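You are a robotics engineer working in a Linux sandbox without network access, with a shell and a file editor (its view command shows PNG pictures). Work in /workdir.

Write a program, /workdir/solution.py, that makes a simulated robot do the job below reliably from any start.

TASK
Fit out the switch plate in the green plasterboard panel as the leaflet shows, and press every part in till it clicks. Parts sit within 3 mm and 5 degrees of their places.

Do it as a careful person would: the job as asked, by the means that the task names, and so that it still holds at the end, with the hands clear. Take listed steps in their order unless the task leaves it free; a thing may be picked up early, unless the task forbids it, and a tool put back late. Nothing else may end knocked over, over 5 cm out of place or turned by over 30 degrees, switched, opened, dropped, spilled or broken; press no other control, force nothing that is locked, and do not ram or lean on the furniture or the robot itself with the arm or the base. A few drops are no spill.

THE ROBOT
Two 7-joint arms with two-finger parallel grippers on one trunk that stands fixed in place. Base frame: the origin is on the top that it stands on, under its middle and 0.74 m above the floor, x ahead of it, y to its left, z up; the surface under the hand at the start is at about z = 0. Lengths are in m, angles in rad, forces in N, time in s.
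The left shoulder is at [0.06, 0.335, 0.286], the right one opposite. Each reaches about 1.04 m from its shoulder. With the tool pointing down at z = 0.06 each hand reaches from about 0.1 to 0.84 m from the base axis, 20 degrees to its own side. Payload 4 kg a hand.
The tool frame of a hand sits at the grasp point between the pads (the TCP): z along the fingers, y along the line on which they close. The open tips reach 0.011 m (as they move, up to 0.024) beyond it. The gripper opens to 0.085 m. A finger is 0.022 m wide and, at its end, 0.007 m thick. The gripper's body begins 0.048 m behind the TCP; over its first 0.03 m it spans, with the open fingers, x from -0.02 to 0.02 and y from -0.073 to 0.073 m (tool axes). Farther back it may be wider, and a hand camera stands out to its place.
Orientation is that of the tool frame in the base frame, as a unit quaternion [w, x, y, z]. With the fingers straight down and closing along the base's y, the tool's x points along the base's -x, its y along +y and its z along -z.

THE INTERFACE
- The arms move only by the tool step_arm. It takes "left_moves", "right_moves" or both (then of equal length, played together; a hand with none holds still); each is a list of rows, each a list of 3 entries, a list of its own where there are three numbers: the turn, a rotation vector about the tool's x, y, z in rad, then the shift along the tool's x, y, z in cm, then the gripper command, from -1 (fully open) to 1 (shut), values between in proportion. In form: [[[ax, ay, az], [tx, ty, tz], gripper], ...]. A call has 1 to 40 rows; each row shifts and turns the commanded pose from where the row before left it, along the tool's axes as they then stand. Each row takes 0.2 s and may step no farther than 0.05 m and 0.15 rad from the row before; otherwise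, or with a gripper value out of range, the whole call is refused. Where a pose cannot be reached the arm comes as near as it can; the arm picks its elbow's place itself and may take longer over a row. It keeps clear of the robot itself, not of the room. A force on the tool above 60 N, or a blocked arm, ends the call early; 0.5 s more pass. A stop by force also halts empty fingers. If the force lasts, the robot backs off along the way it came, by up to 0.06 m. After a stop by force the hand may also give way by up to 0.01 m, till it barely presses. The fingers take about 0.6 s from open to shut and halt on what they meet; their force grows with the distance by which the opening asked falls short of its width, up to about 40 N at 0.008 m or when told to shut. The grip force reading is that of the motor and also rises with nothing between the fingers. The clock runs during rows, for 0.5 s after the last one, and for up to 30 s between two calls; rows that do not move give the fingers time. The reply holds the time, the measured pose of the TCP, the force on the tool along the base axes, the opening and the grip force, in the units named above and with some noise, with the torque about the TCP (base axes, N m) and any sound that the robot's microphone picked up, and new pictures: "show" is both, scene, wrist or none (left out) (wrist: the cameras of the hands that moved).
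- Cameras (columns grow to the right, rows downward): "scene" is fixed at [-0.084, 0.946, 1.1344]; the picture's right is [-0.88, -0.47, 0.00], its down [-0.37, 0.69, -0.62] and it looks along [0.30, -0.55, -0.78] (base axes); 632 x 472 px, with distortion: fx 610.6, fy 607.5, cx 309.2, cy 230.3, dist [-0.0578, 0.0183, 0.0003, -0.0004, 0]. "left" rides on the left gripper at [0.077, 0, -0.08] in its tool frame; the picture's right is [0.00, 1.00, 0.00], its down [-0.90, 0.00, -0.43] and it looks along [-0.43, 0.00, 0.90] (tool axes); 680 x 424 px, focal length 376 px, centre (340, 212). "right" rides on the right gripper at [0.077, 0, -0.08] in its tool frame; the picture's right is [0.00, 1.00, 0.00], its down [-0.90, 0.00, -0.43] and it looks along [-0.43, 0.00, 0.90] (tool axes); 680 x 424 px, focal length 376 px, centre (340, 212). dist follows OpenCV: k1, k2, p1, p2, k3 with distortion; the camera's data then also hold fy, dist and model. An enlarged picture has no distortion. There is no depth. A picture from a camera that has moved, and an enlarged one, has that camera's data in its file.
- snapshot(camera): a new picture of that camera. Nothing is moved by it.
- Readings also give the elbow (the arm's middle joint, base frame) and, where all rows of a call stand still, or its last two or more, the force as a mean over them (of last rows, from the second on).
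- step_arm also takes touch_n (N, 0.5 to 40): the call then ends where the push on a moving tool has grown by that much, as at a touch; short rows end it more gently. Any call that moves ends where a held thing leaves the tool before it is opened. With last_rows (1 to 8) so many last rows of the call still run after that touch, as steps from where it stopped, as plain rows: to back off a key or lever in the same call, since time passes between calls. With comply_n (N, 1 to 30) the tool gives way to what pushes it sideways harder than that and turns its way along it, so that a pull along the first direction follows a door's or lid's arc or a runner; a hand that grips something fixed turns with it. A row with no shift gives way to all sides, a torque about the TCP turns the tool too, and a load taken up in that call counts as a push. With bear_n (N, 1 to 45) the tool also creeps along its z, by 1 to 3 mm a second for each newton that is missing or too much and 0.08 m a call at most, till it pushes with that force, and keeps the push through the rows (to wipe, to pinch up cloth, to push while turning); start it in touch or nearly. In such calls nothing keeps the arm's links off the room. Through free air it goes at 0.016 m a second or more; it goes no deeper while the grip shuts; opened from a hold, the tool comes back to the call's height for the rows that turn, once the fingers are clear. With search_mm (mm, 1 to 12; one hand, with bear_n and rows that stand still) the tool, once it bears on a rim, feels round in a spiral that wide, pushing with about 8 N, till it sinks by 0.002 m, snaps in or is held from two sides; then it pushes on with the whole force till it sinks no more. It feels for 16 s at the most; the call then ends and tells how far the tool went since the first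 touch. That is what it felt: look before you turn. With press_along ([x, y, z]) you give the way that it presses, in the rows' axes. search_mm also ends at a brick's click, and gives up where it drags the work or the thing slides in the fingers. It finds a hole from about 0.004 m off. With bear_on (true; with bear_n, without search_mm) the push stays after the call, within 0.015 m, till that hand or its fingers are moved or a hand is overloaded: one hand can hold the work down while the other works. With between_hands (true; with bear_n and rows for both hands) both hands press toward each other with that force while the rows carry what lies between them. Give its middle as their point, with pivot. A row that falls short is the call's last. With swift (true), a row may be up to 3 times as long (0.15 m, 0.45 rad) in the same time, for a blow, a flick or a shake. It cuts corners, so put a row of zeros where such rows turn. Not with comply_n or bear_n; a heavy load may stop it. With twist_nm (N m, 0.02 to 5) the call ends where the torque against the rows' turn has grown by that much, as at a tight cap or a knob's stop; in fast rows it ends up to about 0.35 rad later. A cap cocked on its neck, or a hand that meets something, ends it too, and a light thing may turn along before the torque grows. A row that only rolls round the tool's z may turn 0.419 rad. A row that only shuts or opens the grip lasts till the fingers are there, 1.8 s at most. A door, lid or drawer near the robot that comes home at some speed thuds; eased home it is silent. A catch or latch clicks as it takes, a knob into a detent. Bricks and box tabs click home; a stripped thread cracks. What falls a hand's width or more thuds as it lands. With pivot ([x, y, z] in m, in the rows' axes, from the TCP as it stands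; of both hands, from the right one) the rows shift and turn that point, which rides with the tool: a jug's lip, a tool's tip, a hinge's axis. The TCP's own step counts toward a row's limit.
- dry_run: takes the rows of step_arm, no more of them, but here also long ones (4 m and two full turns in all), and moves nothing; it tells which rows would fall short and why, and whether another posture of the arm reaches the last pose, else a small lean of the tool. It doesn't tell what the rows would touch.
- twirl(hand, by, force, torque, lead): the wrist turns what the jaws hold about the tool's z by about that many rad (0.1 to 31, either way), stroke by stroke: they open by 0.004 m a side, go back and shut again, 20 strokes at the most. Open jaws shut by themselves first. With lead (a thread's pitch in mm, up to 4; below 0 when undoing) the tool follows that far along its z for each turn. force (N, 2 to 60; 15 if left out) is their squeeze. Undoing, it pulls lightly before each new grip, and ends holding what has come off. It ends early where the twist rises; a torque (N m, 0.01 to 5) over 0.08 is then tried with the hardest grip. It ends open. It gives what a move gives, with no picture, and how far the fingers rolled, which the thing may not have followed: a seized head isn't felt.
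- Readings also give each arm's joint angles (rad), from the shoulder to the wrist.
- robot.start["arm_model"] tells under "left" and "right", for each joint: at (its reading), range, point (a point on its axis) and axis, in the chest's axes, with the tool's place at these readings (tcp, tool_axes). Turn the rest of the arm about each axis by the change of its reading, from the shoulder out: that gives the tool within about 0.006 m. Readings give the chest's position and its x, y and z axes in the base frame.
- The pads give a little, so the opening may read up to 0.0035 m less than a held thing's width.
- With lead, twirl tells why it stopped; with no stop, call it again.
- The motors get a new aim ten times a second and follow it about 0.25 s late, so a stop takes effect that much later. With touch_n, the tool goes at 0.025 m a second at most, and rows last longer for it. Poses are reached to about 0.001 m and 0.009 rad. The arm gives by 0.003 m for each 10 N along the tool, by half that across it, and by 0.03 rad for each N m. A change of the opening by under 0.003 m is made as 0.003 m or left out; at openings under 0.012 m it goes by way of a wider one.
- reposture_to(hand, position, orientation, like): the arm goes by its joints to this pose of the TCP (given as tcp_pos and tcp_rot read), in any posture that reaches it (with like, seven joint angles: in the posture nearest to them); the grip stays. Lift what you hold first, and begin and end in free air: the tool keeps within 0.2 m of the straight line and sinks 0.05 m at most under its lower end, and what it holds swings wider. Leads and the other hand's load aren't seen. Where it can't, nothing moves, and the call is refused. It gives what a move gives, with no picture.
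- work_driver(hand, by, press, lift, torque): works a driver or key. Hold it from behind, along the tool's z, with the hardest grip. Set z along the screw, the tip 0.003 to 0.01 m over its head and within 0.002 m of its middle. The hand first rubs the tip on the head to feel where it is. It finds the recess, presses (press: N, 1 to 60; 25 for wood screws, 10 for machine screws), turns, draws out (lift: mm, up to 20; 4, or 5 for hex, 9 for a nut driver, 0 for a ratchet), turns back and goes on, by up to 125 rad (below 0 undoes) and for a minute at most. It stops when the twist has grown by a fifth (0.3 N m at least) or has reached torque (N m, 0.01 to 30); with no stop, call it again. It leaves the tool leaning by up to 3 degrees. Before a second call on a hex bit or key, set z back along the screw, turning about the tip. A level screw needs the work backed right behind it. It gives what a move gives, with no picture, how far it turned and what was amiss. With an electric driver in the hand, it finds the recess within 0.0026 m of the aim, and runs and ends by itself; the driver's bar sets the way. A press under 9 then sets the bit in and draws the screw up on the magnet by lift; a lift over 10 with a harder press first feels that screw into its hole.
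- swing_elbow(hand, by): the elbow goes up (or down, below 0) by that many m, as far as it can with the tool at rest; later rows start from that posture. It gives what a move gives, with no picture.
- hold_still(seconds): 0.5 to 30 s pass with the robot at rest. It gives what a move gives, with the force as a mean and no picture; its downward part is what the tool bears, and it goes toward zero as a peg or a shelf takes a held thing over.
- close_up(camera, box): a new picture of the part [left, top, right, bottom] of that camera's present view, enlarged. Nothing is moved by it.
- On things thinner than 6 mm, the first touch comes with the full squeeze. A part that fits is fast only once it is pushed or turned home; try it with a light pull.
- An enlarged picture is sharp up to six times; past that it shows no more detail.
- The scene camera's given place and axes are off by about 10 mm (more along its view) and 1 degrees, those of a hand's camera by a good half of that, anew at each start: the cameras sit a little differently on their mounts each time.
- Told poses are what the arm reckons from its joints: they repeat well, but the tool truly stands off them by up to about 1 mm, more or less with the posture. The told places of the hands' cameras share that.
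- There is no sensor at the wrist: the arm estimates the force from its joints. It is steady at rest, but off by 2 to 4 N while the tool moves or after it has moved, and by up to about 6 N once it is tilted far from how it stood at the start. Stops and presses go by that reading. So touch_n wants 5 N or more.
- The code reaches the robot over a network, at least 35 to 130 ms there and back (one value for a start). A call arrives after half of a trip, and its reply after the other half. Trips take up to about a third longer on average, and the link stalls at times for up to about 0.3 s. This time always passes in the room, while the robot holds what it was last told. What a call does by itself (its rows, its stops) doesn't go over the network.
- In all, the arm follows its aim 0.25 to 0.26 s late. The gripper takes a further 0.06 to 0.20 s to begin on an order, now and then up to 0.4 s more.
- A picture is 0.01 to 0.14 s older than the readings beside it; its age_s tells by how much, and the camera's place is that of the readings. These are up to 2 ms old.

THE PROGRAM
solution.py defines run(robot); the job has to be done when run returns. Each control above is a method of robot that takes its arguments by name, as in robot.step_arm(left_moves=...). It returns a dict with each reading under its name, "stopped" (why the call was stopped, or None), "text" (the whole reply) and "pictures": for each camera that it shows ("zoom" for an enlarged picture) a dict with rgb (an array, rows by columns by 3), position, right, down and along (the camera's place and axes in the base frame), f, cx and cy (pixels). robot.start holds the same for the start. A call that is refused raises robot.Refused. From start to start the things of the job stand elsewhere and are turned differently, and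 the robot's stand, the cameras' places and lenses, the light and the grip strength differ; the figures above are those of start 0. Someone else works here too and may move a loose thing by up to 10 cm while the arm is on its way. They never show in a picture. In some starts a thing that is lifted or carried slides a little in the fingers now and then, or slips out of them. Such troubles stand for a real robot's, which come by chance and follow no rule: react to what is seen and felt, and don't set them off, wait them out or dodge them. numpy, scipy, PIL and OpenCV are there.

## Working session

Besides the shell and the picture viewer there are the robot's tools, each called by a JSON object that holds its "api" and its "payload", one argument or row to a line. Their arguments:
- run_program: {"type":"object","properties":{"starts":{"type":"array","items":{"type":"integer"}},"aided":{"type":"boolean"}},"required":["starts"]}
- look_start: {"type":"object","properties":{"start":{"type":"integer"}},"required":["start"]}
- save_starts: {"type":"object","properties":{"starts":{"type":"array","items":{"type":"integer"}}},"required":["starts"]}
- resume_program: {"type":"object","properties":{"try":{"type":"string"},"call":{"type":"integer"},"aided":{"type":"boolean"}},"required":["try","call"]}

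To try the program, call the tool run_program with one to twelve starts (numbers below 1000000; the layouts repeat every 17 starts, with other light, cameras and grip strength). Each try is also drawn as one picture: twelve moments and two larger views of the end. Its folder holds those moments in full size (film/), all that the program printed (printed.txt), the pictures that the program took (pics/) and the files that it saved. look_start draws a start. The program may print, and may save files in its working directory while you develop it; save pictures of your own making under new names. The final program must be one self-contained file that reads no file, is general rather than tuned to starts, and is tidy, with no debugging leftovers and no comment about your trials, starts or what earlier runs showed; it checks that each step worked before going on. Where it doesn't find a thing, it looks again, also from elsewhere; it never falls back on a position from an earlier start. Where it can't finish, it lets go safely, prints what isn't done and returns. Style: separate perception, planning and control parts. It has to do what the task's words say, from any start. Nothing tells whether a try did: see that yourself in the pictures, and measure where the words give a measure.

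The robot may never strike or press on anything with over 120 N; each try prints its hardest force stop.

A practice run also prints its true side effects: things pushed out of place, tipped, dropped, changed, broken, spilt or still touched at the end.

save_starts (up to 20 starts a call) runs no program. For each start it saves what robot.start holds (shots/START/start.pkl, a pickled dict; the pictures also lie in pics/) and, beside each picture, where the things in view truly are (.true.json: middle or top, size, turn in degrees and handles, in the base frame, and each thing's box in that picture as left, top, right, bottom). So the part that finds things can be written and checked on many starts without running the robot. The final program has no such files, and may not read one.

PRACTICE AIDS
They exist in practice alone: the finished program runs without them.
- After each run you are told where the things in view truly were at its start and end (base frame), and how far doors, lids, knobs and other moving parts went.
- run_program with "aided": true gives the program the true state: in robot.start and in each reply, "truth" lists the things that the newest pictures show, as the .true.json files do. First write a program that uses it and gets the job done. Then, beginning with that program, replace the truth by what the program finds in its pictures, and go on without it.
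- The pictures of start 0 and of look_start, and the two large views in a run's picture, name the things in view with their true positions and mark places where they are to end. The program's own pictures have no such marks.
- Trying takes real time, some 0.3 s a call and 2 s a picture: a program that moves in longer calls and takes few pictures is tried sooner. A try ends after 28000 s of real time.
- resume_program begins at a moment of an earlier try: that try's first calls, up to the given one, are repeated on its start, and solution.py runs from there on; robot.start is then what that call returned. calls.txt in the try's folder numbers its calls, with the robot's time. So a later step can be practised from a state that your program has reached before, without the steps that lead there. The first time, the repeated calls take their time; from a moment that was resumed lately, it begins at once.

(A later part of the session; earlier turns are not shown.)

{"api": "run_program", "payload": {
  "starts": [100,101,102,103,104,105,106,107,108,109,110,111],
  "aided": true
}}

```text
start 100: the program ran to its end; ended at 1621 s after 1051 calls; force stops 0; side effects: none; picture: runs/020_start100/film.png
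truly, at the start (base frame, m): plasterboard panel middle [0.341, -0.07, 0.03], turned -9.0 degrees; support frame middle [0.502, 0.325, 0.015], turned 1.0 degrees; socket module middle [0.307, 0.328, 0.03], turned -65.0 degrees; switch module middle [0.402, 0.243, 0.02], turned 135.0 degrees; rocker middle [0.305, -0.285, 0.014], turned -90.0 degrees; switch module middle [0.462, 0.151, 0.02], turned -174.0 degrees; rocker middle [0.305, -0.345, 0.014], turned -90.0 degrees; aerial module middle [0.39, 0.398, 0.016], turned 76.0 degrees; data module middle [0.28, 0.248, 0.02], turned -115.0 degrees; dimmer module middle [0.558, 0.211, 0.034], turned 105.0 degrees; round hole cover middle [0.532, -0.304, 0.014], turned 5.0 degrees; square hole cover middle [0.528, -0.238, 0.011], turned -42.0 degrees; dimmer cover middle [0.465, -0.285, 0.014], turned -90.0 degrees; front frame middle [0.319, -0.441, 0.016], turned 8.0 degrees; dimmer knob middle [0.445, -0.348, 0.017], turned 133.0 degrees; dust stopper middle [0.563, -0.388, 0.023], turned 44.0 degrees
truly, at the end (base frame, m): plasterboard panel middle [0.339, -0.067, 0.03], turned -10.0 degrees; support frame middle [0.339, -0.067, 0.06], turned -10.0 degrees; socket module middle [0.234, -0.049, 0.056], turned 170.0 degrees; switch module middle [0.293, -0.06, 0.053], turned -10.0 degrees; rocker middle [0.293, -0.059, 0.072], turned -10.0 degrees; switch module middle [0.315, -0.063, 0.053], turned 170.0 degrees; rocker middle [0.315, -0.063, 0.072], turned -10.0 degrees; aerial module middle [0.363, -0.071, 0.056], turned -10.0 degrees; data module middle [0.385, -0.075, 0.055], turned 170.0 degrees; dimmer module middle [0.444, -0.085, 0.06], turned -10.0 degrees; round hole cover middle [0.363, -0.071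, 0.072], turned -10.0 degrees; square hole cover middle [0.385, -0.075, 0.072], turned -10.0 degrees; dimmer cover middle [0.444, -0.085, 0.072], turned -100.0 degrees; front frame middle [0.339, -0.067, 0.067], turned -10.0 degrees; dimmer knob middle [0.444, -0.085, 0.085], turned -176.0 degrees; dust stopper middle [0.234, -0.049, 0.075], turned 102.0 degrees
Setback: the fingers got no hold of the dimmer.
All parts are fitted.

start 101: the program ran to its end; ended at 973 s after 522 calls; force stops 0; side effects: none; picture: runs/020_start101/film.png
truly, at the start (base frame, m): plasterboard panel middle [0.245, -0.021, 0.03], turned -4.0 degrees; support frame middle [0.41, 0.445, 0.014], turned -29.0 degrees; switch module middle [0.392, 0.224, 0.02], turned 68.0 degrees; rocker middle [0.204, -0.192, 0.009], turned -72.0 degrees; switch module middle [0.195, 0.283, 0.016], turned -177.0 degrees; rocker middle [0.255, -0.295, 0.014], turned -90.0 degrees; aerial module middle [0.436, 0.293, 0.02], turned -62.0 degrees; data module middle [0.498, 0.183, 0.017], turned -77.0 degrees; dimmer module middle [0.285, 0.221, 0.034], turned 12.0 degrees; round hole cover middle [0.328, -0.209, 0.014], turned 104.0 degrees; square hole cover middle [0.31, -0.283, 0.014], turned 18.0 degrees; dimmer cover middle [0.453, -0.231, 0.014], turned -42.0 degrees; front frame middle [0.37, -0.383, 0.016], turned 0.0 degrees; dimmer knob middle [0.515, -0.308, 0.017], turned -151.0 degrees; dust stopper middle [0.378, -0.286, 0.023], turned 136.0 degrees; cover board middle [0.37, -0.315, 0.005], turned -90.0 degrees
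truly, at the end (base frame, m): plasterboard panel middle [0.245, -0.022, 0.03], turned -3.0 degrees; support frame middle [0.245, -0.022, 0.06], turned 177.0 degrees; socket module middle [0.138, -0.016, 0.056], turned -3.0 degrees; switch module middle [0.392, 0.224, 0.02], turned 68.0 degrees; rocker middle [0.204, -0.192, 0.009], turned -72.0 degrees; switch module middle [0.195, 0.283, 0.016], turned -177.0 degrees; rocker middle [0.255, -0.295, 0.014], turned -90.0 degrees; aerial module middle [0.436, 0.293, 0.02], turned -62.0 degrees; data module middle [0.498, 0.183, 0.017], turned -77.0 degrees; dimmer module middle [0.285, 0.221, 0.034], turned 12.0 degrees; round hole cover middle [0.328, -0.209, 0.014], turned 104.0 degrees; square hole cover middle [0.31, -0.283, 0.014], turned 18.0 degrees; dimmer cover middle [0.453, -0.231, 0.014], turned -42.0 degrees; front frame middle [0.37, -0.383, 0.016], turned 0.0 degrees; dimmer knob middle [0.515, -0.308, 0.017], turned -151.0 degrees; dust stopper middle [0.378, -0.286, 0.023], turned 136.0 degrees
Setback: no path for the left hand.
Setback: no path for the left hand.
Setback: no path for the left hand.
Setback: no path for the left hand.
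Setback: no path for the left hand.
Setback: no path for the left hand.
Setback: no path for the left hand.
Setback: no path for the left hand.
Setback: no path for the left hand.
Setback: no path for the left hand.
Setback: no path for the left hand.
Setback: no path for the left hand.
Not fitted: switch, switch, aerial module, data module, dimmer, rocker, rocker, round-hole cover, square-hole cover, dimmer cover, front frame, dust stopper, knob

start 102: the program ran to its end; ended at 1568 s after 1034 calls; force stops 0; side effects: none; picture: runs/020_start102/film.png
truly, at the start (base frame, m): plasterboard panel middle [0.299, 0.003, 0.03], turned 165.0 degrees; support frame middle [0.402, 0.496, 0.013], turned 16.0 degrees; socket module middle [0.277, 0.37, 0.03], turned 149.0 degrees; switch module middle [0.589, 0.386, 0.017], turned 9.0 degrees; rocker middle [0.289, -0.194, 0.014], turned -63.0 degrees; switch module middle [0.481, 0.348, 0.02], turned -168.0 degrees; rocker middle [0.217, -0.276, 0.005], turned 13.0 degrees; aerial module middle [0.59, 0.297, 0.017], turned -14.0 degrees; data module middle [0.471, 0.254, 0.02], turned 162.0 degrees; dimmer module middle [0.328, 0.253, 0.034], turned -100.0 degrees; round hole cover middle [0.361, -0.169, 0.014], turned -145.0 degrees; square hole cover middle [0.382, -0.23, 0.014], turned 101.0 degrees; dimmer cover middle [0.465, -0.185, 0.014], turned -90.0 degrees; front frame middle [0.42, -0.333, 0.016], turned 0.0 degrees; dimmer knob middle [0.565, -0.225, 0.017], turned -114.0 degrees; dust stopper middle [0.525, -0.159, 0.023], turned -167.0 degrees
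truly, at the end (base frame, m): plasterboard panel middle [0.299, 0.003, 0.03], turned 165.0 degrees; support frame middle [0.299, 0.003, 0.06], turned 165.0 degrees; socket module middle [0.402, -0.025, 0.056], turned 165.0 degrees; switch module middle [0.344, -0.009, 0.053], turned -15.0 degrees; rocker middle [0.344, -0.009, 0.072], turned -15.0 degrees; switch module middle [0.322, -0.004, 0.053], turned -15.0 degrees; rocker middle [0.322, -0.003, 0.072], turned -15.0 degrees; aerial module middle [0.275, 0.009, 0.056], turned 165.0 degrees; data module middle [0.254, 0.015, 0.055], turned -15.0 degrees; dimmer module middle [0.196, 0.031, 0.06], turned 165.0 degrees; round hole cover middle [0.275, 0.009, 0.072], turned 165.0 degrees; square hole cover middle [0.254, 0.015, 0.072], turned -15.0 degrees; dimmer cover middle [0.196, 0.031, 0.072], turned -15.0 degrees; front frame middle [0.299, 0.003, 0.067], turned -15.0 degrees; dimmer knob middle [0.196, 0.031, 0.085], turned -40.0 degrees; dust stopper middle [0.402, -0.025, 0.075], turned -86.0 degrees
Setback: the rocker did not click.
All parts are fitted.

start 103: the program did not end by itself; ended at 133 s after 93 calls; force stops 0; side effects: none; picture: runs/020_start103/film.png
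truly, at the start (base frame, m): plasterboard panel middle [0.296, 0.018, 0.03], turned 13.0 degrees; support frame middle [0.378, 0.432, 0.015], turned 15.0 degrees; socket module middle [0.227, 0.326, 0.03], turned 17.0 degrees; switch module middle [0.397, 0.305, 0.02], turned 28.0 degrees; rocker middle [0.209, -0.203, 0.01], turned -15.0 degrees; switch module middle [0.327, 0.231, 0.02], turned 51.0 degrees; rocker middle [0.236, -0.293, 0.014], turned 44.0 degrees; aerial module middle [0.545, 0.275, 0.016], turned 14.0 degrees; data module middle [0.3, 0.296, 0.02], turned -25.0 degrees; dimmer module middle [0.215, 0.233, 0.034], turned 38.0 degrees; round hole cover middle [0.335, -0.235, 0.014], turned -90.0 degrees; square hole cover middle [0.335, -0.295, 0.014], turned -90.0 degrees; dimmer cover middle [0.485, -0.199, 0.014], turned 83.0 degrees; front frame middle [0.37, -0.383, 0.016], turned 0.0 degrees; dimmer knob middle [0.394, -0.289, 0.017], turned -78.0 degrees; dust stopper middle [0.422, -0.187, 0.02], turned -172.0 degrees
truly, at the end (base frame, m): plasterboard panel middle [0.296, 0.018, 0.03], turned 13.0 degrees; support frame middle [0.378, 0.432, 0.015], turned 15.0 degrees; socket module middle [0.227, 0.326, 0.03], turned 17.0 degrees; switch module middle [0.397, 0.305, 0.02], turned 28.0 degrees; rocker middle [0.209, -0.203, 0.01], turned -15.0 degrees; switch module middle [0.327, 0.231, 0.02], turned 51.0 degrees; rocker middle [0.236, -0.293, 0.014], turned 44.0 degrees; aerial module middle [0.545, 0.275, 0.016], turned 14.0 degrees; data module middle [0.3, 0.296, 0.02], turned -25.0 degrees; dimmer module middle [0.215, 0.233, 0.034], turned 38.0 degrees; round hole cover middle [0.335, -0.235, 0.014], turned -90.0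 degrees; square hole cover middle [0.335, -0.295, 0.014], turned -90.0 degrees; dimmer cover middle [0.485, -0.199, 0.014], turned 83.0 degrees; front frame middle [0.37, -0.383, 0.016], turned 0.0 degrees; dimmer knob middle [0.394, -0.289, 0.017], turned -78.0 degrees; dust stopper middle [0.422, -0.187, 0.02], turned -172.0 degrees

start 104: the program ran to its end; ended at 1572 s after 1016 calls; force stops 0; side effects: none; picture: runs/020_start104/film.png
truly, at the start (base frame, m): plasterboard panel middle [0.328, 0.09, 0.03], turned -176.0 degrees; support frame middle [0.405, 0.457, 0.015], turned 2.0 degrees; socket module middle [0.565, 0.379, 0.03], turned -6.0 degrees; switch module middle [0.254, 0.265, 0.019], turned -88.0 degrees; rocker middle [0.343, -0.139, 0.011], turned 119.0 degrees; switch module middle [0.38, 0.369, 0.02], turned -120.0 degrees; rocker middle [0.183, -0.265, 0.005], turned 47.0 degrees; aerial module middle [0.272, 0.367, 0.02], turned -36.0 degrees; data module middle [0.375, 0.246, 0.017], turned -78.0 degrees; dimmer module middle [0.529, 0.238, 0.029], turned 16.0 degrees; round hole cover middle [0.522, -0.161, 0.014], turned 125.0 degrees; square hole cover middle [0.498, -0.237, 0.014], turned -116.0 degrees; dimmer cover middle [0.575, -0.262, 0.014], turned 41.0 degrees; front frame middle [0.375, -0.394, 0.015], turned 29.0 degrees; dimmer knob middle [0.462, -0.164, 0.017], turned 37.0 degrees; dust stopper middle [0.307, -0.227, 0.023], turned -103.0 degrees
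truly, at the end (base frame, m): plasterboard panel middle [0.328, 0.089, 0.03], turned -175.0 degrees; support frame middle [0.328, 0.089, 0.06], turned -175.0 degrees; socket module middle [0.434, 0.098, 0.056], turned 5.0 degrees; switch module middle [0.352, 0.091, 0.053], turned -175.0 degrees; rocker middle [0.375, 0.093, 0.072], turned -176.0 degrees; switch module middle [0.375, 0.093, 0.053], turned 4.0 degrees; rocker middle [0.352, 0.091, 0.072], turned 5.0 degrees; aerial module middle [0.304, 0.087, 0.056], turned 5.0 degrees; data module middle [0.281, 0.086, 0.055], turned -175.0 degrees; dimmer module middle [0.222, 0.081, 0.06], turned -175.0 degrees; round hole cover middle [0.304, 0.088, 0.072], turned -175.0 degrees; square hole cover middle [0.281, 0.086, 0.072], turned -175.0 degrees; dimmer cover middle [0.222, 0.081, 0.072], turned -175.0 degrees; front frame middle [0.328, 0.089, 0.067], turned 5.0 degrees; dimmer knob middle [0.222, 0.081, 0.085], turned 89.0 degrees; dust stopper middle [0.434, 0.098, 0.075], turned -87.0 degrees
Setback: no path for the left hand.
All parts are fitted.

start 105: the program did not end by itself; ended at 251 s after 144 calls; force stops 0; side effects: none; picture: runs/020_start105/film.png
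truly, at the start (base frame, m): plasterboard panel middle [0.385, -0.054, 0.03], turned -93.0 degrees; support frame middle [0.42, 0.345, 0.015], turned 0.0 degrees; switch module middle [0.38, 0.272, 0.02], turned -45.0 degrees; rocker middle [0.316, -0.437, 0.014], turned -69.0 degrees; switch module middle [0.45, 0.163, 0.02], turned -72.0 degrees; rocker middle [0.235, -0.347, 0.009], turned 128.0 degrees; aerial module middle [0.473, 0.245, 0.02], turned 30.0 degrees; data module middle [0.541, 0.127, 0.014], turned -72.0 degrees; dimmer module middle [0.552, 0.266, 0.034], turned 110.0 degrees; round hole cover middle [0.385, -0.285, 0.014], turned -90.0 degrees; square hole cover middle [0.446, -0.337, 0.014], turned 82.0 degrees; dimmer cover middle [0.31, -0.347, 0.014], turned -159.0 degrees; front frame middle [0.515, -0.466, 0.014], turned -176.0 degrees; dimmer knob middle [0.486, -0.276, 0.017], turned -66.0 degrees; dust stopper middle [0.505, -0.347, 0.023], turned -90.0 degrees; switch plate leaflet middle [0.685, -0.05, 0.133], turned -90.0 degrees
truly, at the end (base frame, m): plasterboard panel middle [0.385, -0.054, 0.03], turned -93.0 degrees; support frame middle [0.42, 0.345, 0.015], turned 0.0 degrees; socket module middle [0.284, 0.237, 0.03], turned 168.0 degrees; switch module middle [0.38, 0.272, 0.02], turned -45.0 degrees; switch module middle [0.45, 0.163, 0.02], turned -72.0 degrees; rocker middle [0.235, -0.347, 0.009], turned 128.0 degrees; aerial module middle [0.473, 0.245, 0.02], turned 30.0 degrees; data module middle [0.541, 0.127, 0.014], turned -72.0 degrees; dimmer module middle [0.552, 0.266, 0.034], turned 110.0 degrees; round hole cover middle [0.385, -0.285, 0.014], turned -90.0 degrees; square hole cover middle [0.446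, -0.337, 0.014], turned 82.0 degrees; dimmer cover middle [0.31, -0.347, 0.014], turned -159.0 degrees; dimmer knob middle [0.486, -0.276, 0.017], turned -66.0 degrees; dust stopper middle [0.505, -0.347, 0.023], turned -90.0 degrees; cover board middle [0.42, -0.365, 0.005], turned -90.0 degrees; switch plate leaflet middle [0.685, -0.05, 0.133], turned -90.0 degrees

start 106: the program ran to its end; ended at 1708 s after 1127 calls; force stops 0; side effects: none; picture: runs/020_start106/film.png
truly, at the start (base frame, m): plasterboard panel middle [0.337, 0.132, 0.03], turned -162.0 degrees; support frame middle [0.51, 0.52, 0.011], turned -178.0 degrees; socket module middle [0.276, 0.388, 0.03], turned -93.0 degrees; switch module middle [0.443, 0.311, 0.02], turned -12.0 degrees; rocker middle [0.517, -0.16, 0.014], turned -135.0 degrees; switch module middle [0.484, 0.383, 0.02], turned -79.0 degrees; aerial module middle [0.525, 0.435, 0.02], turned 79.0 degrees; data module middle [0.539, 0.365, 0.02], turned -2.0 degrees; dimmer module middle [0.337, 0.326, 0.034], turned -11.0 degrees; round hole cover middle [0.326, -0.136, 0.014], turned -136.0 degrees; square hole cover middle [0.44, -0.224, 0.014], turned 134.0 degrees; dimmer cover middle [0.329, -0.228, 0.014], turned -29.0 degrees; front frame middle [0.432, -0.312, 0.016], turned 0.0 degrees; dimmer knob middle [0.581, -0.192, 0.017], turned 87.0 degrees; dust stopper middle [0.517, -0.227, 0.023], turned -90.0 degrees; cover board middle [0.432, -0.244, 0.005], turned -90.0 degrees
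truly, at the end (base frame, m): plasterboard panel middle [0.337, 0.132, 0.03], turned -162.0 degrees; support frame middle [0.337, 0.132, 0.06], turned 18.0 degrees; socket module middle [0.438, 0.166, 0.056], turned -162.0 degrees; switch module middle [0.36, 0.14, 0.053], turned -162.0 degrees; rocker middle [0.381, 0.147, 0.072], turned 18.0 degrees; switch module middle [0.381, 0.147, 0.053], turned -162.0 degrees; rocker middle [0.36, 0.14, 0.072], turned 18.0 degrees; aerial module middle [0.314, 0.125, 0.056], turned 18.0 degrees; data module middle [0.293, 0.117, 0.055], turned -162.0 degrees; dimmer module middle [0.236, 0.099, 0.06], turned 19.0 degrees; round hole cover middle [0.314, 0.125, 0.072], turned -162.0 degrees; square hole cover middle [0.293, 0.118, 0.072], turned -162.0 degrees; dimmer cover middle [0.236, 0.099, 0.072], turned 19.0 degrees; front frame middle [0.337, 0.132, 0.067], turned 18.0 degrees; dimmer knob middle [0.236, 0.099, 0.085], turned -131.0 degrees; dust stopper middle [0.438, 0.166, 0.075], turned -66.0 degrees
Setback: the socket is no longer where it was.
Setback: the rocker did not click.
All parts are fitted.

start 107: the program ran to its end; ended at 1524 s after 1045 calls; force stops 0; side effects: none; picture: runs/020_start107/film.png
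truly, at the start (base frame, m): plasterboard panel middle [0.426, -0.052, 0.03], turned 77.0 degrees; support frame middle [0.42, 0.345, 0.015], turned 0.0 degrees; socket module middle [0.284, 0.266, 0.03], turned -154.0 degrees; switch module middle [0.381, 0.246, 0.02], turned 115.0 degrees; rocker middle [0.253, -0.255, 0.01], turned 0.0 degrees; switch module middle [0.414, 0.166, 0.02], turned 71.0 degrees; rocker middle [0.286, -0.331, 0.014], turned 88.0 degrees; aerial module middle [0.537, 0.279, 0.02], turned -127.0 degrees; data module middle [0.491, 0.179, 0.02], turned -90.0 degrees; dimmer module middle [0.277, 0.182, 0.034], turned -20.0 degrees; round hole cover middle [0.552, -0.268, 0.014], turned 101.0 degrees; square hole cover middle [0.576, -0.407, 0.014], turned 124.0 degrees; dimmer cover middle [0.465, -0.285, 0.014], turned -90.0 degrees; front frame middle [0.339, -0.488, 0.015], turned -27.0 degrees; dimmer knob middle [0.451, -0.341, 0.017], turned 12.0 degrees; dust stopper middle [0.543, -0.351, 0.023], turned -4.0 degrees
truly, at the end (base frame, m): plasterboard panel middle [0.426, -0.053, 0.03], turned 77.0 degrees; support frame middle [0.426, -0.053, 0.06], turned -103.0 degrees; socket module middle [0.402, -0.156, 0.056], turned 77.0 degrees; switch module middle [0.421, -0.076, 0.053], turned -103.0 degrees; rocker middle [0.415, -0.098, 0.072], turned -103.0 degrees; switch module middle [0.415, -0.098, 0.053], turned 77.0 degrees; rocker middle [0.42, -0.076, 0.072], turned 77.0 degrees; aerial module middle [0.431, -0.029, 0.056], turned -103.0 degrees; data module middle [0.436, -0.007, 0.055], turned 77.0 degrees; dimmer module middle [0.449, 0.051, 0.06], turned -103.0 degrees; round hole cover middle [0.431, -0.029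, 0.072], turned -103.0 degrees; square hole cover middle [0.436, -0.007, 0.072], turned -103.0 degrees; dimmer cover middle [0.449, 0.051, 0.072], turned -103.0 degrees; front frame middle [0.426, -0.053, 0.067], turned 77.0 degrees; dimmer knob middle [0.449, 0.051, 0.085], turned 45.0 degrees; dust stopper middle [0.402, -0.156, 0.075], turned 18.0 degrees
All parts are fitted.

start 108: the program ran to its end; ended at 1793 s after 1177 calls; force stops 0; side effects: none; picture: runs/020_start108/film.png
truly, at the start (base frame, m): plasterboard panel middle [0.33, 0.102, 0.03], turned 12.0 degrees; support frame middle [0.292, 0.463, 0.015], turned -174.0 degrees; socket module middle [0.265, 0.36, 0.03], turned -90.0 degrees; switch module middle [0.469, 0.268, 0.02], turned -155.0 degrees; rocker middle [0.222, -0.161, 0.014], turned -161.0 degrees; switch module middle [0.285, 0.302, 0.02], turned -62.0 degrees; rocker middle [0.25, -0.252, 0.014], turned -37.0 degrees; aerial module middle [0.43, 0.369, 0.02], turned -38.0 degrees; data module middle [0.5, 0.337, 0.02], turned 121.0 degrees; dimmer module middle [0.193, 0.29, 0.03], turned 29.0 degrees; round hole cover middle [0.368, -0.158, 0.014], turned -62.0 degrees; square hole cover middle [0.335, -0.245, 0.014], turned -90.0 degrees; dimmer cover middle [0.436, -0.16, 0.014], turned -90.0 degrees; front frame middle [0.353, -0.36, 0.016], turned -170.0 degrees; dimmer knob middle [0.498, -0.157, 0.017], turned 143.0 degrees; dust stopper middle [0.504, -0.25, 0.023], turned -172.0 degrees
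truly, at the end (base frame, m): plasterboard panel middle [0.33, 0.102, 0.03], turned 13.0 degrees; support frame middle [0.33, 0.102, 0.06], turned 13.0 degrees; socket module middle [0.226, 0.079, 0.056], turned -168.0 degrees; rocker middle [0.285, 0.092, 0.072], turned -167.0 degrees; rocker middle [0.307, 0.097, 0.072], turned 12.0 degrees; aerial module middle [0.354, 0.107, 0.056], turned 13.0 degrees; data module middle [0.376, 0.112, 0.055], turned 12.0 degrees; dimmer module middle [0.434, 0.125, 0.06], turned 13.0 degrees; round hole cover middle [0.354, 0.107, 0.072], turned 13.0 degrees; square hole cover middle [0.376, 0.112, 0.072], turned -168.0 degrees; dimmer cover middle [0.434, 0.125, 0.072], turned -77.0 degrees; front frame middle [0.33, 0.102, 0.067], turned -168.0 degrees; dimmer knob middle [0.434, 0.125, 0.085], turned 9.0 degrees; dust stopper middle [0.226, 0.079, 0.075], turned -98.0 degrees; module board middle [0.37, 0.365, 0.005], turned -90.0 degrees; cover board middle [0.37, -0.265, 0.005], turned -90.0 degrees
Setback: the socket is no longer where it was.
Setback: the front frame is no longer where it was.
All parts are fitted.

start 109: the program ran to its end; ended at 2026 s after 1269 calls; force stops 0; side effects: none; picture: runs/020_start109/film.png
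truly, at the start (base frame, m): plasterboard panel middle [0.263, 0.064, 0.03], turned -21.0 degrees; support frame middle [0.307, 0.471, 0.015], turned -22.0 degrees; socket module middle [0.192, 0.298, 0.026], turned 14.0 degrees; switch module middle [0.351, 0.343, 0.02], turned 163.0 degrees; rocker middle [0.225, -0.139, 0.012], turned 45.0 degrees; switch module middle [0.411, 0.331, 0.02], turned 175.0 degrees; rocker middle [0.239, -0.241, 0.014], turned 50.0 degrees; aerial module middle [0.54, 0.355, 0.017], turned -12.0 degrees; data module middle [0.445, 0.26, 0.02], turned 45.0 degrees; dimmer module middle [0.322, 0.251, 0.034], turned 156.0 degrees; round hole cover middle [0.341, -0.148, 0.014], turned 26.0 degrees; square hole cover middle [0.335, -0.245, 0.014], turned -90.0 degrees; dimmer cover middle [0.432, -0.177, 0.014], turned -25.0 degrees; front frame middle [0.309, -0.391, 0.015], turned -155.0 degrees; dimmer knob middle [0.49, -0.185, 0.017], turned -90.0 degrees; dust stopper middle [0.455, -0.247, 0.023], turned -90.0 degrees
truly, at the end (base frame, m): plasterboard panel middle [0.263, 0.064, 0.03], turned -21.0 degrees; socket module middle [0.163, 0.102, 0.056], turned -21.0 degrees; rocker middle [0.219, 0.08, 0.072], turned -21.0 degrees; rocker middle [0.24, 0.072, 0.072], turned 159.0 degrees; aerial module middle [0.285, 0.055, 0.056], turned 159.0 degrees; data module middle [0.306, 0.046, 0.055], turned -21.0 degrees; dimmer module middle [0.362, 0.025, 0.06], turned 159.0 degrees; round hole cover middle [0.285, 0.055, 0.072], turned -21.0 degrees; square hole cover middle [0.306, 0.047, 0.072], turned -21.0 degrees; dimmer cover middle [0.362, 0.025, 0.072], turned 69.0 degrees; front frame middle [0.263, 0.064, 0.067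], turned 159.0 degrees; dimmer knob middle [0.362, 0.025, 0.085], turned 60.0 degrees; dust stopper middle [0.163, 0.102, 0.075], turned -54.0 degrees; module board middle [0.37, 0.365, 0.005], turned -90.0 degrees; cover board middle [0.37, -0.265, 0.005], turned -90.0 degrees
Setback: the switch slipped out of the fingers.
Setback: no way to take the switch.
Setback: no way to take the switch.
Setback: the dimmer slipped out of the fingers.
Setback: the dust stopper slipped out of the fingers.
All parts are fitted.

start 110: the program did not end by itself; ended at 212 s after 132 calls; force stops 0; side effects: none; picture: runs/020_start110/film.png
truly, at the start (base frame, m): plasterboard panel middle [0.309, 0.035, 0.03], turned 8.0 degrees; support frame middle [0.36, 0.465, 0.015], turned 9.0 degrees; socket module middle [0.305, 0.372, 0.03], turned -87.0 degrees; switch module middle [0.256, 0.294, 0.019], turned 113.0 degrees; rocker middle [0.252, -0.19, 0.011], turned 54.0 degrees; switch module middle [0.413, 0.251, 0.017], turned -99.0 degrees; rocker middle [0.254, -0.305, 0.011], turned 156.0 degrees; aerial module middle [0.476, 0.386, 0.02], turned 132.0 degrees; data module middle [0.358, 0.297, 0.02], turned 170.0 degrees; dimmer module middle [0.588, 0.331, 0.03], turned -5.0 degrees; round hole cover middle [0.342, -0.307, 0.014], turned 63.0 degrees; square hole cover middle [0.414, -0.252, 0.014], turned 147.0 degrees; dimmer cover middle [0.377, -0.186, 0.014], turned 73.0 degrees; front frame middle [0.409, -0.395, 0.014], turned -178.0 degrees; dimmer knob middle [0.475, -0.317, 0.017], turned 156.0 degrees; dust stopper middle [0.566, -0.258, 0.023], turned -16.0 degrees
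truly, at the end (base frame, m): plasterboard panel middle [0.309, 0.035, 0.03], turned 8.0 degrees; support frame middle [0.36, 0.465, 0.015], turned 9.0 degrees; socket module middle [0.305, 0.372, 0.03], turned -87.0 degrees; switch module middle [0.256, 0.294, 0.019], turned 113.0 degrees; rocker middle [0.252, -0.19, 0.011], turned 54.0 degrees; switch module middle [0.413, 0.251, 0.017], turned -99.0 degrees; rocker middle [0.254, -0.305, 0.011], turned 156.0 degrees; aerial module middle [0.476, 0.386, 0.02], turned 132.0 degrees; data module middle [0.358, 0.297, 0.02], turned 170.0 degrees; dimmer module middle [0.588, 0.331, 0.03], turned -5.0 degrees; round hole cover middle [0.342, -0.307, 0.014], turned 63.0 degrees; square hole cover middle [0.414, -0.252, 0.014], turned 147.0 degrees; dimmer cover middle [0.377, -0.186, 0.014], turned 73.0 degrees; front frame middle [0.409, -0.395, 0.014], turned -178.0 degrees; dust stopper middle [0.566, -0.258, 0.023], turned -16.0 degrees; cover board middle [0.42, -0.265, 0.005], turned -90.0 degrees

start 111: the program ran to its end; ended at 2700 s after 1833 calls; force stops 0; side effects: none; picture: runs/020_start111/film.png
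truly, at the start (base frame, m): plasterboard panel middle [0.397, 0.08, 0.03], turned 8.0 degrees; support frame middle [0.509, 0.482, 0.015], turned -153.0 degrees; socket module middle [0.325, 0.259, 0.03], turned 91.0 degrees; switch module middle [0.244, 0.275, 0.015], turned -168.0 degrees; rocker middle [0.296, -0.137, 0.009], turned -89.0 degrees; switch module middle [0.498, 0.318, 0.02], turned 57.0 degrees; rocker middle [0.161, -0.291, 0.005], turned 25.0 degrees; aerial module middle [0.325, 0.345, 0.02], turned -25.0 degrees; data module middle [0.495, 0.246, 0.02], turned 155.0 degrees; dimmer module middle [0.598, 0.321, 0.03], turned -138.0 degrees; round hole cover middle [0.385, -0.185, 0.014], turned -90.0 degrees; square hole cover middle [0.431, -0.246, 0.014], turned -136.0 degrees; dimmer cover middle [0.465, -0.185, 0.014], turned -90.0 degrees; front frame middle [0.42, -0.333, 0.016], turned 0.0 degrees; dimmer knob middle [0.573, -0.208, 0.017], turned 155.0 degrees; dust stopper middle [0.505, -0.247, 0.023], turned -90.0 degrees
truly, at the end (base frame, m): plasterboard panel middle [0.397, 0.08, 0.03], turned 8.0 degrees; support frame middle [0.397, 0.08, 0.06], turned -172.0 degrees; socket module middle [0.292, 0.066, 0.056], turned 8.0 degrees; switch module middle [0.351, 0.073, 0.053], turned 8.0 degrees; rocker middle [0.296, -0.137, 0.009], turned -89.0 degrees; switch module middle [0.683, 0.429, 0.011], turned 138.0 degrees; rocker middle [0.161, -0.291, 0.005], turned 25.0 degrees; aerial module middle [0.325, 0.345, 0.02], turned -25.0 degrees; data module middle [0.495, 0.246, 0.02], turned 155.0 degrees; dimmer module middle [0.598, 0.321, 0.03], turned -138.0 degrees; round hole cover middle [0.385, -0.185, 0.014],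 turned -90.0 degrees; square hole cover middle [0.431, -0.246, 0.014], turned -136.0 degrees; dimmer cover middle [0.465, -0.185, 0.014], turned -90.0 degrees; front frame middle [0.42, -0.333, 0.016], turned 0.0 degrees; dimmer knob middle [0.573, -0.208, 0.017], turned 155.0 degrees; module board middle [0.42, 0.365, 0.005], turned -90.0 degrees
Setback: the switch slipped out of the fingers.
Setback: the left hand did not arrive (it fell short).
Setback: the switch is not to be seen.
Setback: the switch is not to be seen.
Setback: the switch is not to be seen.
Setback: the switch is not to be seen.
Setback: the switch is not to be seen.
Setback: the switch is not to be seen.
Setback: the switch is not to be seen.
Setback: the switch is not to be seen.
Setback: the switch is not to be seen.
Setback: the switch is not to be seen.
Setback: the switch is not to be seen.
Setback: the switch is not to be seen.
Not fitted: switch, aerial module, data module, dimmer, rocker, rocker, round-hole cover, square-hole cover, dimmer cover, front frame, dust stopper, knob
```

```bash
cd /workdir; for s in 103 105 110; do echo == $s; tail -n 3 runs/020_start$s/log.txt | cut -c1-220; echo -- printed; tail -n 5 runs/020_start$s/printed.txt | cut -c1-300; tail -n 2 runs/020_start$s/calls.txt | cut -c1-200; done; free -m; dmesg 2>/dev/null | tail -n 5; for s in 100 102 107 109; do tail -n 1 runs/020_start$s/log.txt; done
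```

```text
== 103
frame front frame 0.7323 p[ 369.8 -382.7   22.2] yaw -0.1 z[ 0. -1.]+1.00
frame support frame 0.82 p[376.5 431.3  21. ] yaw 15.1 z[ 0.2 -0.1]+1.00
spot [0.2099, 0.23, 0.018] 26 [('dimmer', 205, 'p[214.5 233.1  34.8] yaw 38.3 z[ 0.4 -0.6]+1.00')] []
-- printed
92 132.9 s step_arm
93 133.1 s close_up
== 105
spot [0.2347, -0.3477, 0.018] 38 [('rocker', 108, 'p[ 236.4 -348.9    4.5] yaw 128.3 z[-14.4  19. ]+0.91')] [('round-hole cover', 52)]
spot [0.3101, -0.3474, 0.018] 40 [('dimmer cover', 161, 'p[ 309.8 -347.2    8.7] yaw -159.5 z[ 0.  -0.2]+1.00')] [('rocker', 51)]
spot [0.3133, -0.4383, 0.018] 42 [('rocker', 135, 'p[ 315.9 -437.4    9.4] yaw 111.3 z[0.2 0. ]+1.00')] [('round-hole cover', 76)]
-- printed
143 251.2 s step_arm
144 251.3 s close_up
== 110
spot [0.4752, 0.3889, 0.018] 34 [('aerial module', 157, 'p[479.1 384.1  19.1] yaw 139.7 z[ 37.9 -42.8]+0.06')] [('rocker', 90)]
spot [0.5889, 0.3306, 0.018] 36 [('dimmer', 196, 'p[588.5 331.   29.6] yaw 174.5 z[17.6  1.4]+0.95')] [('round-hole cover', 26)]
spot [0.2509, -0.1907, 0.018] 38 [('rocker', 124, 'p[ 253.2 -190.5    7.4] yaw -126.4 z[-15.7   0. ]+0.96')] []
-- printed
131 211.7 s step_arm
132 211.8 s close_up
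               total        used        free      shared  buff/cache   available
Mem:            3984         315        3719          13         148        3669
Swap:              0           0           0
cpu 296.3474 calls 1051 pictures 238
cpu 274.8708 calls 1034 pictures 233
cpu 292.8803 calls 1045 pictures 235
cpu 405.194 calls 1269 pictures 312
```

```bash
cd /workdir && echo == 101; grep -n -A14 "STEP 2" runs/020_start101/log.txt | head -n 40 | cut -c1-220; echo == 104; grep -B8 -A8 "no path" runs/020_start104/log.txt | cut -c1-220
```

```text
== 101
48:==== STEP 2 switch 476.1
49-measured switch 69 195 p[197.  290.1  17.3] yaw -176.9 z[13.1 55.5]+0.09 0.9
50-plan left turn 3.7726 p[505. 480.  25.] yaw 120.0 z[0. 0.]+1.00
51-  reposture left True [0.836, 0.403, -0.456, 2.37, 0.532, 0.956, -1.772]
52-SETBACK no path for the left hand 503.7 p[400.  250.3 280. ] yaw 0.1 z[0.2 0.1]-1.00
53:==== STEP 2 switch 508.7
54-measured switch 72 205 p[196.9 290.1  16.9] yaw -177.0 z[13.3 55.5]+0.09 0.4
55-plan left turn 3.8713 p[505. 480.  25.] yaw -60.0 z[0. 0.]+1.00
56-  reposture left True [0.768, 0.419, -0.548, 2.368, 0.56, 0.976, -1.817]
57-SETBACK no path for the left hand 532.0 p[400.  249.7 280.2] yaw 0.1 z[-0.2 -0.2]-1.00
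58:==== STEP 2 switch 537.0
59-measured switch 75 210 p[196.8 290.2  16.8] yaw -176.2 z[13.1 55.5]+0.09 0.2
60-plan left turn 3.8619 p[505. 480.  25.] yaw -60.0 z[0. 0.]+1.00
61-  reposture left True [1.134, 0.639, -0.223, 2.187, 0.433, 1.138, -2.864]
62-SETBACK no path for the left hand 563.4 p[399.5 250.1 280.2] yaw -0.1 z[ 0.2 -0.1]-1.00
63-leaflet p[542.   0.   0.] yaw 0.0 z[0. 0.]+1.00
64-frame front frame 0.6875 p[ 371.3 -383.7   21.5] yaw -0.2 z[-0.3 -0.3]+1.00
65-surveyed; missing [] unknown [[0.0119, -0.0609, 0.018]]
66:==== STEP 2 switch 611.6
67-measured switch 88 214 p[197.  289.9  16.7] yaw -177.2 z[13.3 55.5]+0.09 0.4
68-plan left turn 3.9585 p[505. 480.  25.] yaw -60.0 z[0. 0.]+1.00
69-  reposture left True [-1.223, -0.567, -2.058, 2.363, -0.091, 0.791, -0.798]
70-SETBACK no path for the left hand 640.0 p[399.5 249.9 280.3] yaw 0.1 z[-0.1 -0. ]-1.00
71:==== STEP 2 switch 645.1
72-measured switch 91 206 p[196.8 290.   16.7] yaw -176.4 z[13.2 55.5]+0.09 0.2
73-plan left turn 3.8742 p[505. 480.  25.] yaw 120.0 z[0. 0.]+1.00
74-  reposture left True [0.771, 0.422, -0.543, 2.37, 0.567, 0.97, -1.82]
75-SETBACK no path for the left hand 667.8 p[400.1 250.2 279.9] yaw 0.1 z[ 0.  -0.1]-1.00
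76:==== STEP 2 switch 672.8
77-measured switch 94 209 p[196.7 290.2  16.4] yaw -176.6 z[13.2 55.5]+0.09 0.4
78-plan left turn 4.0114 p[505. 480.  25.] yaw -60.0 z[0. 0.]+1.00
79-  reposture left True [0.789, 0.417, -0.525, 2.37, 0.559, 0.97, -1.81]
80-SETBACK no path for the left hand 696.3 p[399.8 250.  280.5] yaw 0.2 z[-0.1  0.1]-1.00
81-leaflet p[542.   0.   0.] yaw 0.0 z[0. 0.]+1.00
82-frame front frame 0.6344 p[ 371.4 -383.8   21.3] yaw -0.0 z[-0.2 -0.7]+1.00
83-surveyed; missing [] unknown []
84:==== STEP 2 switch 747.5
85-measured switch 107 211 p[197.1 289.8  16.3] yaw 4.7 z[13.  55.5]+0.10 0.6
86-plan left turn 3.9608 p[505. 480.  25.] yaw -60.0 z[0. 0.]+1.00
87-  reposture left True [-0.855, 0.504, -0.255, 2.306, -0.29, 0.927, 2.002]
== 104
plate 103 0.7713 [-0.05, -0.17, -0.02] -0.0416
    call 416 step_arm 672.9  snap
  press left from 13.1 to -0.1 load 21 ['snap']
CHECK switch 104 0.7096 p[ 0.   0.5 -0.6] yaw 0.0 z[-0.3  0.8]+1.00
==== STEP 4 aerial module 680.8
measured aerial module 106 195 p[268.2 369.   19.6] yaw 145.9 z[-46.5  33.3]+0.05 0.5
plan left turn 4.4824 p[505. 390.  34.] yaw 120.0 z[0. 0.]+1.00
  reposture left True [-0.7, 0.332, -0.335, 2.203, -0.012, 0.895, -2.522]
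SETBACK no path for the left hand 707.0 p[400.3 249.7 279.5] yaw 0.1 z[-0.2 -0. ]-1.00
==== STEP 4 aerial module 711.4
measured aerial module 109 197 p[268.  369.2  19.7] yaw 145.1 z[-46.5  33.3]+0.06 0.2
plan left turn 2.2667 p[502.3 392.7  20. ] yaw 135.0 z[-40.5  40.5]+0.00
hover 111 0.8586 [-0.1, 0.3, -0.3] lean 24 w 0.0446 0.005
held 112 0.7626 turn [-0.4, 0.6, 0.4] shift [-0.29, -0.93, 0.78]
held 113 0.8062 turn [0.4, 0.2, -0.4] shift [-0.05, 0.11, 0.32]
  set down [-0.2, 0.1, -1.1]
measured aerial module 114 177 p[502.6 391.6  19.8] yaw 130.1 z[-40.   40.8]+0.07 1.2
```

```bash
cd /workdir && echo == 111; awk '/STEP 3/{f=1} f' runs/020_start111/log.txt | head -n 50 | cut -c1-230; echo == 109; awk '/slipped/{f=1} f' runs/020_start109/log.txt | head -n 40 | cut -c1-230
```

```text
== 111
==== STEP 3 switch 852.0
spot [0.5484, 0.1675, 0.072] 153 [] []
spot [0.5579, 0.0985, 0.072] 156 [] []
spot [0.5626, 0.0587, 0.072] 159 [] []
spot [0.5581, 0.0962, 0.072] 162 [] []
spot [0.5604, 0.0775, 0.072] 165 [] []
leaflet p[588.  50.   0.] yaw 0.0 z[0. 0.]+1.00
frame front frame 0.5695 p[ 419.2 -332.    21.3] yaw 0.1 z[0.3 1. ]+1.00
surveyed; missing ['switch'] unknown []
SETBACK the switch is not to be seen 982.7 p[365.3  98.9 314.4] yaw -30.0 z[ 21.5 -12.5]-0.90
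==== STEP 3 switch 991.6
spot [0.548, 0.1682, 0.072] 183 [] []
spot [0.5573, 0.0986, 0.072] 186 [] []
spot [0.4263, 0.0954, 0.072] 189 [] []
spot [0.5597, 0.0788, 0.072] 192 [] []
spot [0.4898, 0.1036, 0.072] 195 [] []
leaflet p[588.  50.   0.] yaw 0.0 z[0. 0.]+1.00
frame front frame 0.5648 p[ 419.2 -332.4   21.1] yaw 0.2 z[-0.1  0.3]+1.00
surveyed; missing ['switch'] unknown []
SETBACK the switch is not to be seen 1129.7 p[370.8 107.2 314.5] yaw -45.0 z[ 17.6 -17.6]-0.90
==== STEP 3 switch 1138.7
spot [0.548, 0.1709, 0.072] 213 [] []
spot [0.5575, 0.0993, 0.072] 216 [] []
spot [0.5626, 0.0596, 0.072] 219 [] []
spot [0.5578, 0.0971, 0.072] 222 [] []
spot [0.5602, 0.0784, 0.072] 225 [] []
leaflet p[588.  50.   0.] yaw 0.0 z[0. 0.]+1.00
frame front frame 0.5753 p[ 419.4 -332.5   21.2] yaw 0.1 z[ 0.1 -0.3]+1.00
surveyed; missing ['switch'] unknown []
SETBACK the switch is not to be seen 1273.4 p[371.3 106.7 314.4] yaw -45.0 z[ 17.6 -17.7]-0.90
leaflet p[588.  50.   0.] yaw 0.0 z[0. 0.]+1.00
frame front frame 0.6054 p[ 419.2 -332.5   22.4] yaw 0.0 z[ 0.3 -2.2]+1.00
surveyed; missing ['switch'] unknown []
==== STEP 3 switch 1326.3
spot [0.5481, 0.1689, 0.072] 253 [] []
spot [0.5576, 0.0993, 0.072] 256 [] []
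spot [0.5626, 0.0602, 0.072] 259 [] []
spot [0.5579, 0.0969, 0.072] 262 [] []
spot [0.5602, 0.0786, 0.072] 265 [] []
leaflet p[590.  52.   0.] yaw 0.0 z[0. 0.]+1.00
frame front frame 0.5507 p[ 419.2 -332.6   21.3] yaw 0.0 z[ 0.2 -0.6]+1.00
surveyed; missing ['switch'] unknown []
SETBACK the switch is not to be seen 1465.7 p[378.8 112.8 314.5] yaw -60.0 z[ 12.5 -21.6]-0.90
==== STEP 3 switch 1474.1
spot [0.5479, 0.1697, 0.072] 283 [] []
spot [0.5574, 0.0982, 0.072] 286 [] []
spot [0.4945, 0.0924, 0.072] 289 [] []
spot [0.5624, 0.0586, 0.072] 292 [] []
spot [0.5579, 0.0951, 0.072] 295 [] []
leaflet p[588.  50.   0.] yaw 0.0 z[0. 0.]+1.00
== 109
SETBACK the switch slipped out of the fingers 606.2 p[362.1 339.3  57.8] yaw -16.7 z[-24.3   8.1]-0.89
==== STEP 3 switch 611.7
spot [0.0849, 0.0511, 0.072] 97 [] []
spot [0.3581, 0.0256, 0.072] 100 [] []
spot [0.2939, 0.0462, 0.072] 103 [] []
spot [0.2408, 0.0727, 0.072] 106 [('switch', 68, 'p[240.2  72.9  58.6] yaw -21.5 z[0.4 0.7]+1.00')] []
measured switch 109 66 p[239.   73.4  58.7] yaw 158.8 z[ 6.9 -3.2]+0.99 2.3
SETBACK no way to take the switch 700.7 p[265.8  87.4 168. ] yaw -59.9 z[ -8.1 -14.3]-0.96
==== STEP 3 switch 711.8
spot [0.0908, 0.0462, 0.072] 115 [] []
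spot [0.3603, 0.0304, 0.072] 118 [] []
spot [0.2947, 0.0491, 0.072] 121 [] []
spot [0.2409, 0.0731, 0.072] 124 [('switch', 65, 'p[240.   73.1  58.5] yaw 158.5 z[-0.  -0.4]+1.00')] []
measured switch 127 64 p[238.9  73.4  58.3] yaw 158.8 z[ 6.9 -2.9]+0.99 2.0
SETBACK no way to take the switch 801.8 p[265.5  87.5 167.8] yaw -59.9 z[ -8.1 -14.2]-0.96
leaflet p[538.  52.   0.] yaw 0.0 z[0. 0.]+1.00
frame front frame 0.7107 p[ 308.5 -390.6   20.5] yaw 25.3 z[-0.4 -5.3]+1.00
spot [0.3562, 0.3447, 0.018] 140 [('switch', 169, 'p[361.7 339.7  20.4] yaw -21.9 z[ 53.  -21.4]+0.07')] []
surveyed; missing [] unknown []
==== STEP 3 switch 883.5
measured switch 143 180 p[361.6 339.8  20.1] yaw 160.4 z[ 53.1 -21.3]+0.06 0.3
plan left turn 3.1035 p[490. 450.  34.] yaw 90.0 z[0. 0.]+1.00
hover 145 0.7795 [-0.3, -0.2, 0.3] lean 27 w 0.0446 0.005
held 146 0.7398 turn [-0.2, 0.4, -0.0] shift [-0.7, 0.28, 0.65]
held 147 0.7505 turn [0.3, 2.1, 0.1] shift [-0.38, -0.04, 1.09]
  set down [0.4, -0.7, -1.5]
measured switch 148 160 p[490.5 450.4  34.1] yaw 90.0 z[0.4 0. ]+1.00 0.7
plan left seat 1.5887 p[240.3  73.6  60.3] yaw -21.2 z[0. 0.]+1.00
hover 150 0.7396 [-0.2, -0.4, -0.2] lean 0 w 0.0446 0.005
held 151 0.7633 turn [-0.3, 1.0, 0.2] shift [-2.55, -0.11, 2.26]
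plate 152 0.8194 [-0.45, -0.65, -0.49] -0.0388
held 153 0.7604 turn [0.1, 0.2, 0.1] shift [0.38, -0.05, -0.44]
plate 154 0.8705 [-0.21, 0.14, 0.06] -0.0257
  touch [-0.56, 0.26, 17.02] -2.9
  pushed [-0.59, 0.37, 11.24] 9.2
plate 155 0.8378 [-0.04, -0.23, 0.23] -0.0067
    call 575 step_arm 982.9  snap
  press left from 12.4 to 0.6 load 17 ['snap']
CHECK switch 156 0.6131 p[ 0.  -0.5  0.4] yaw -0.4 z[-0.5 -1. ]+1.00
==== STEP 4 aerial module 991.3
```

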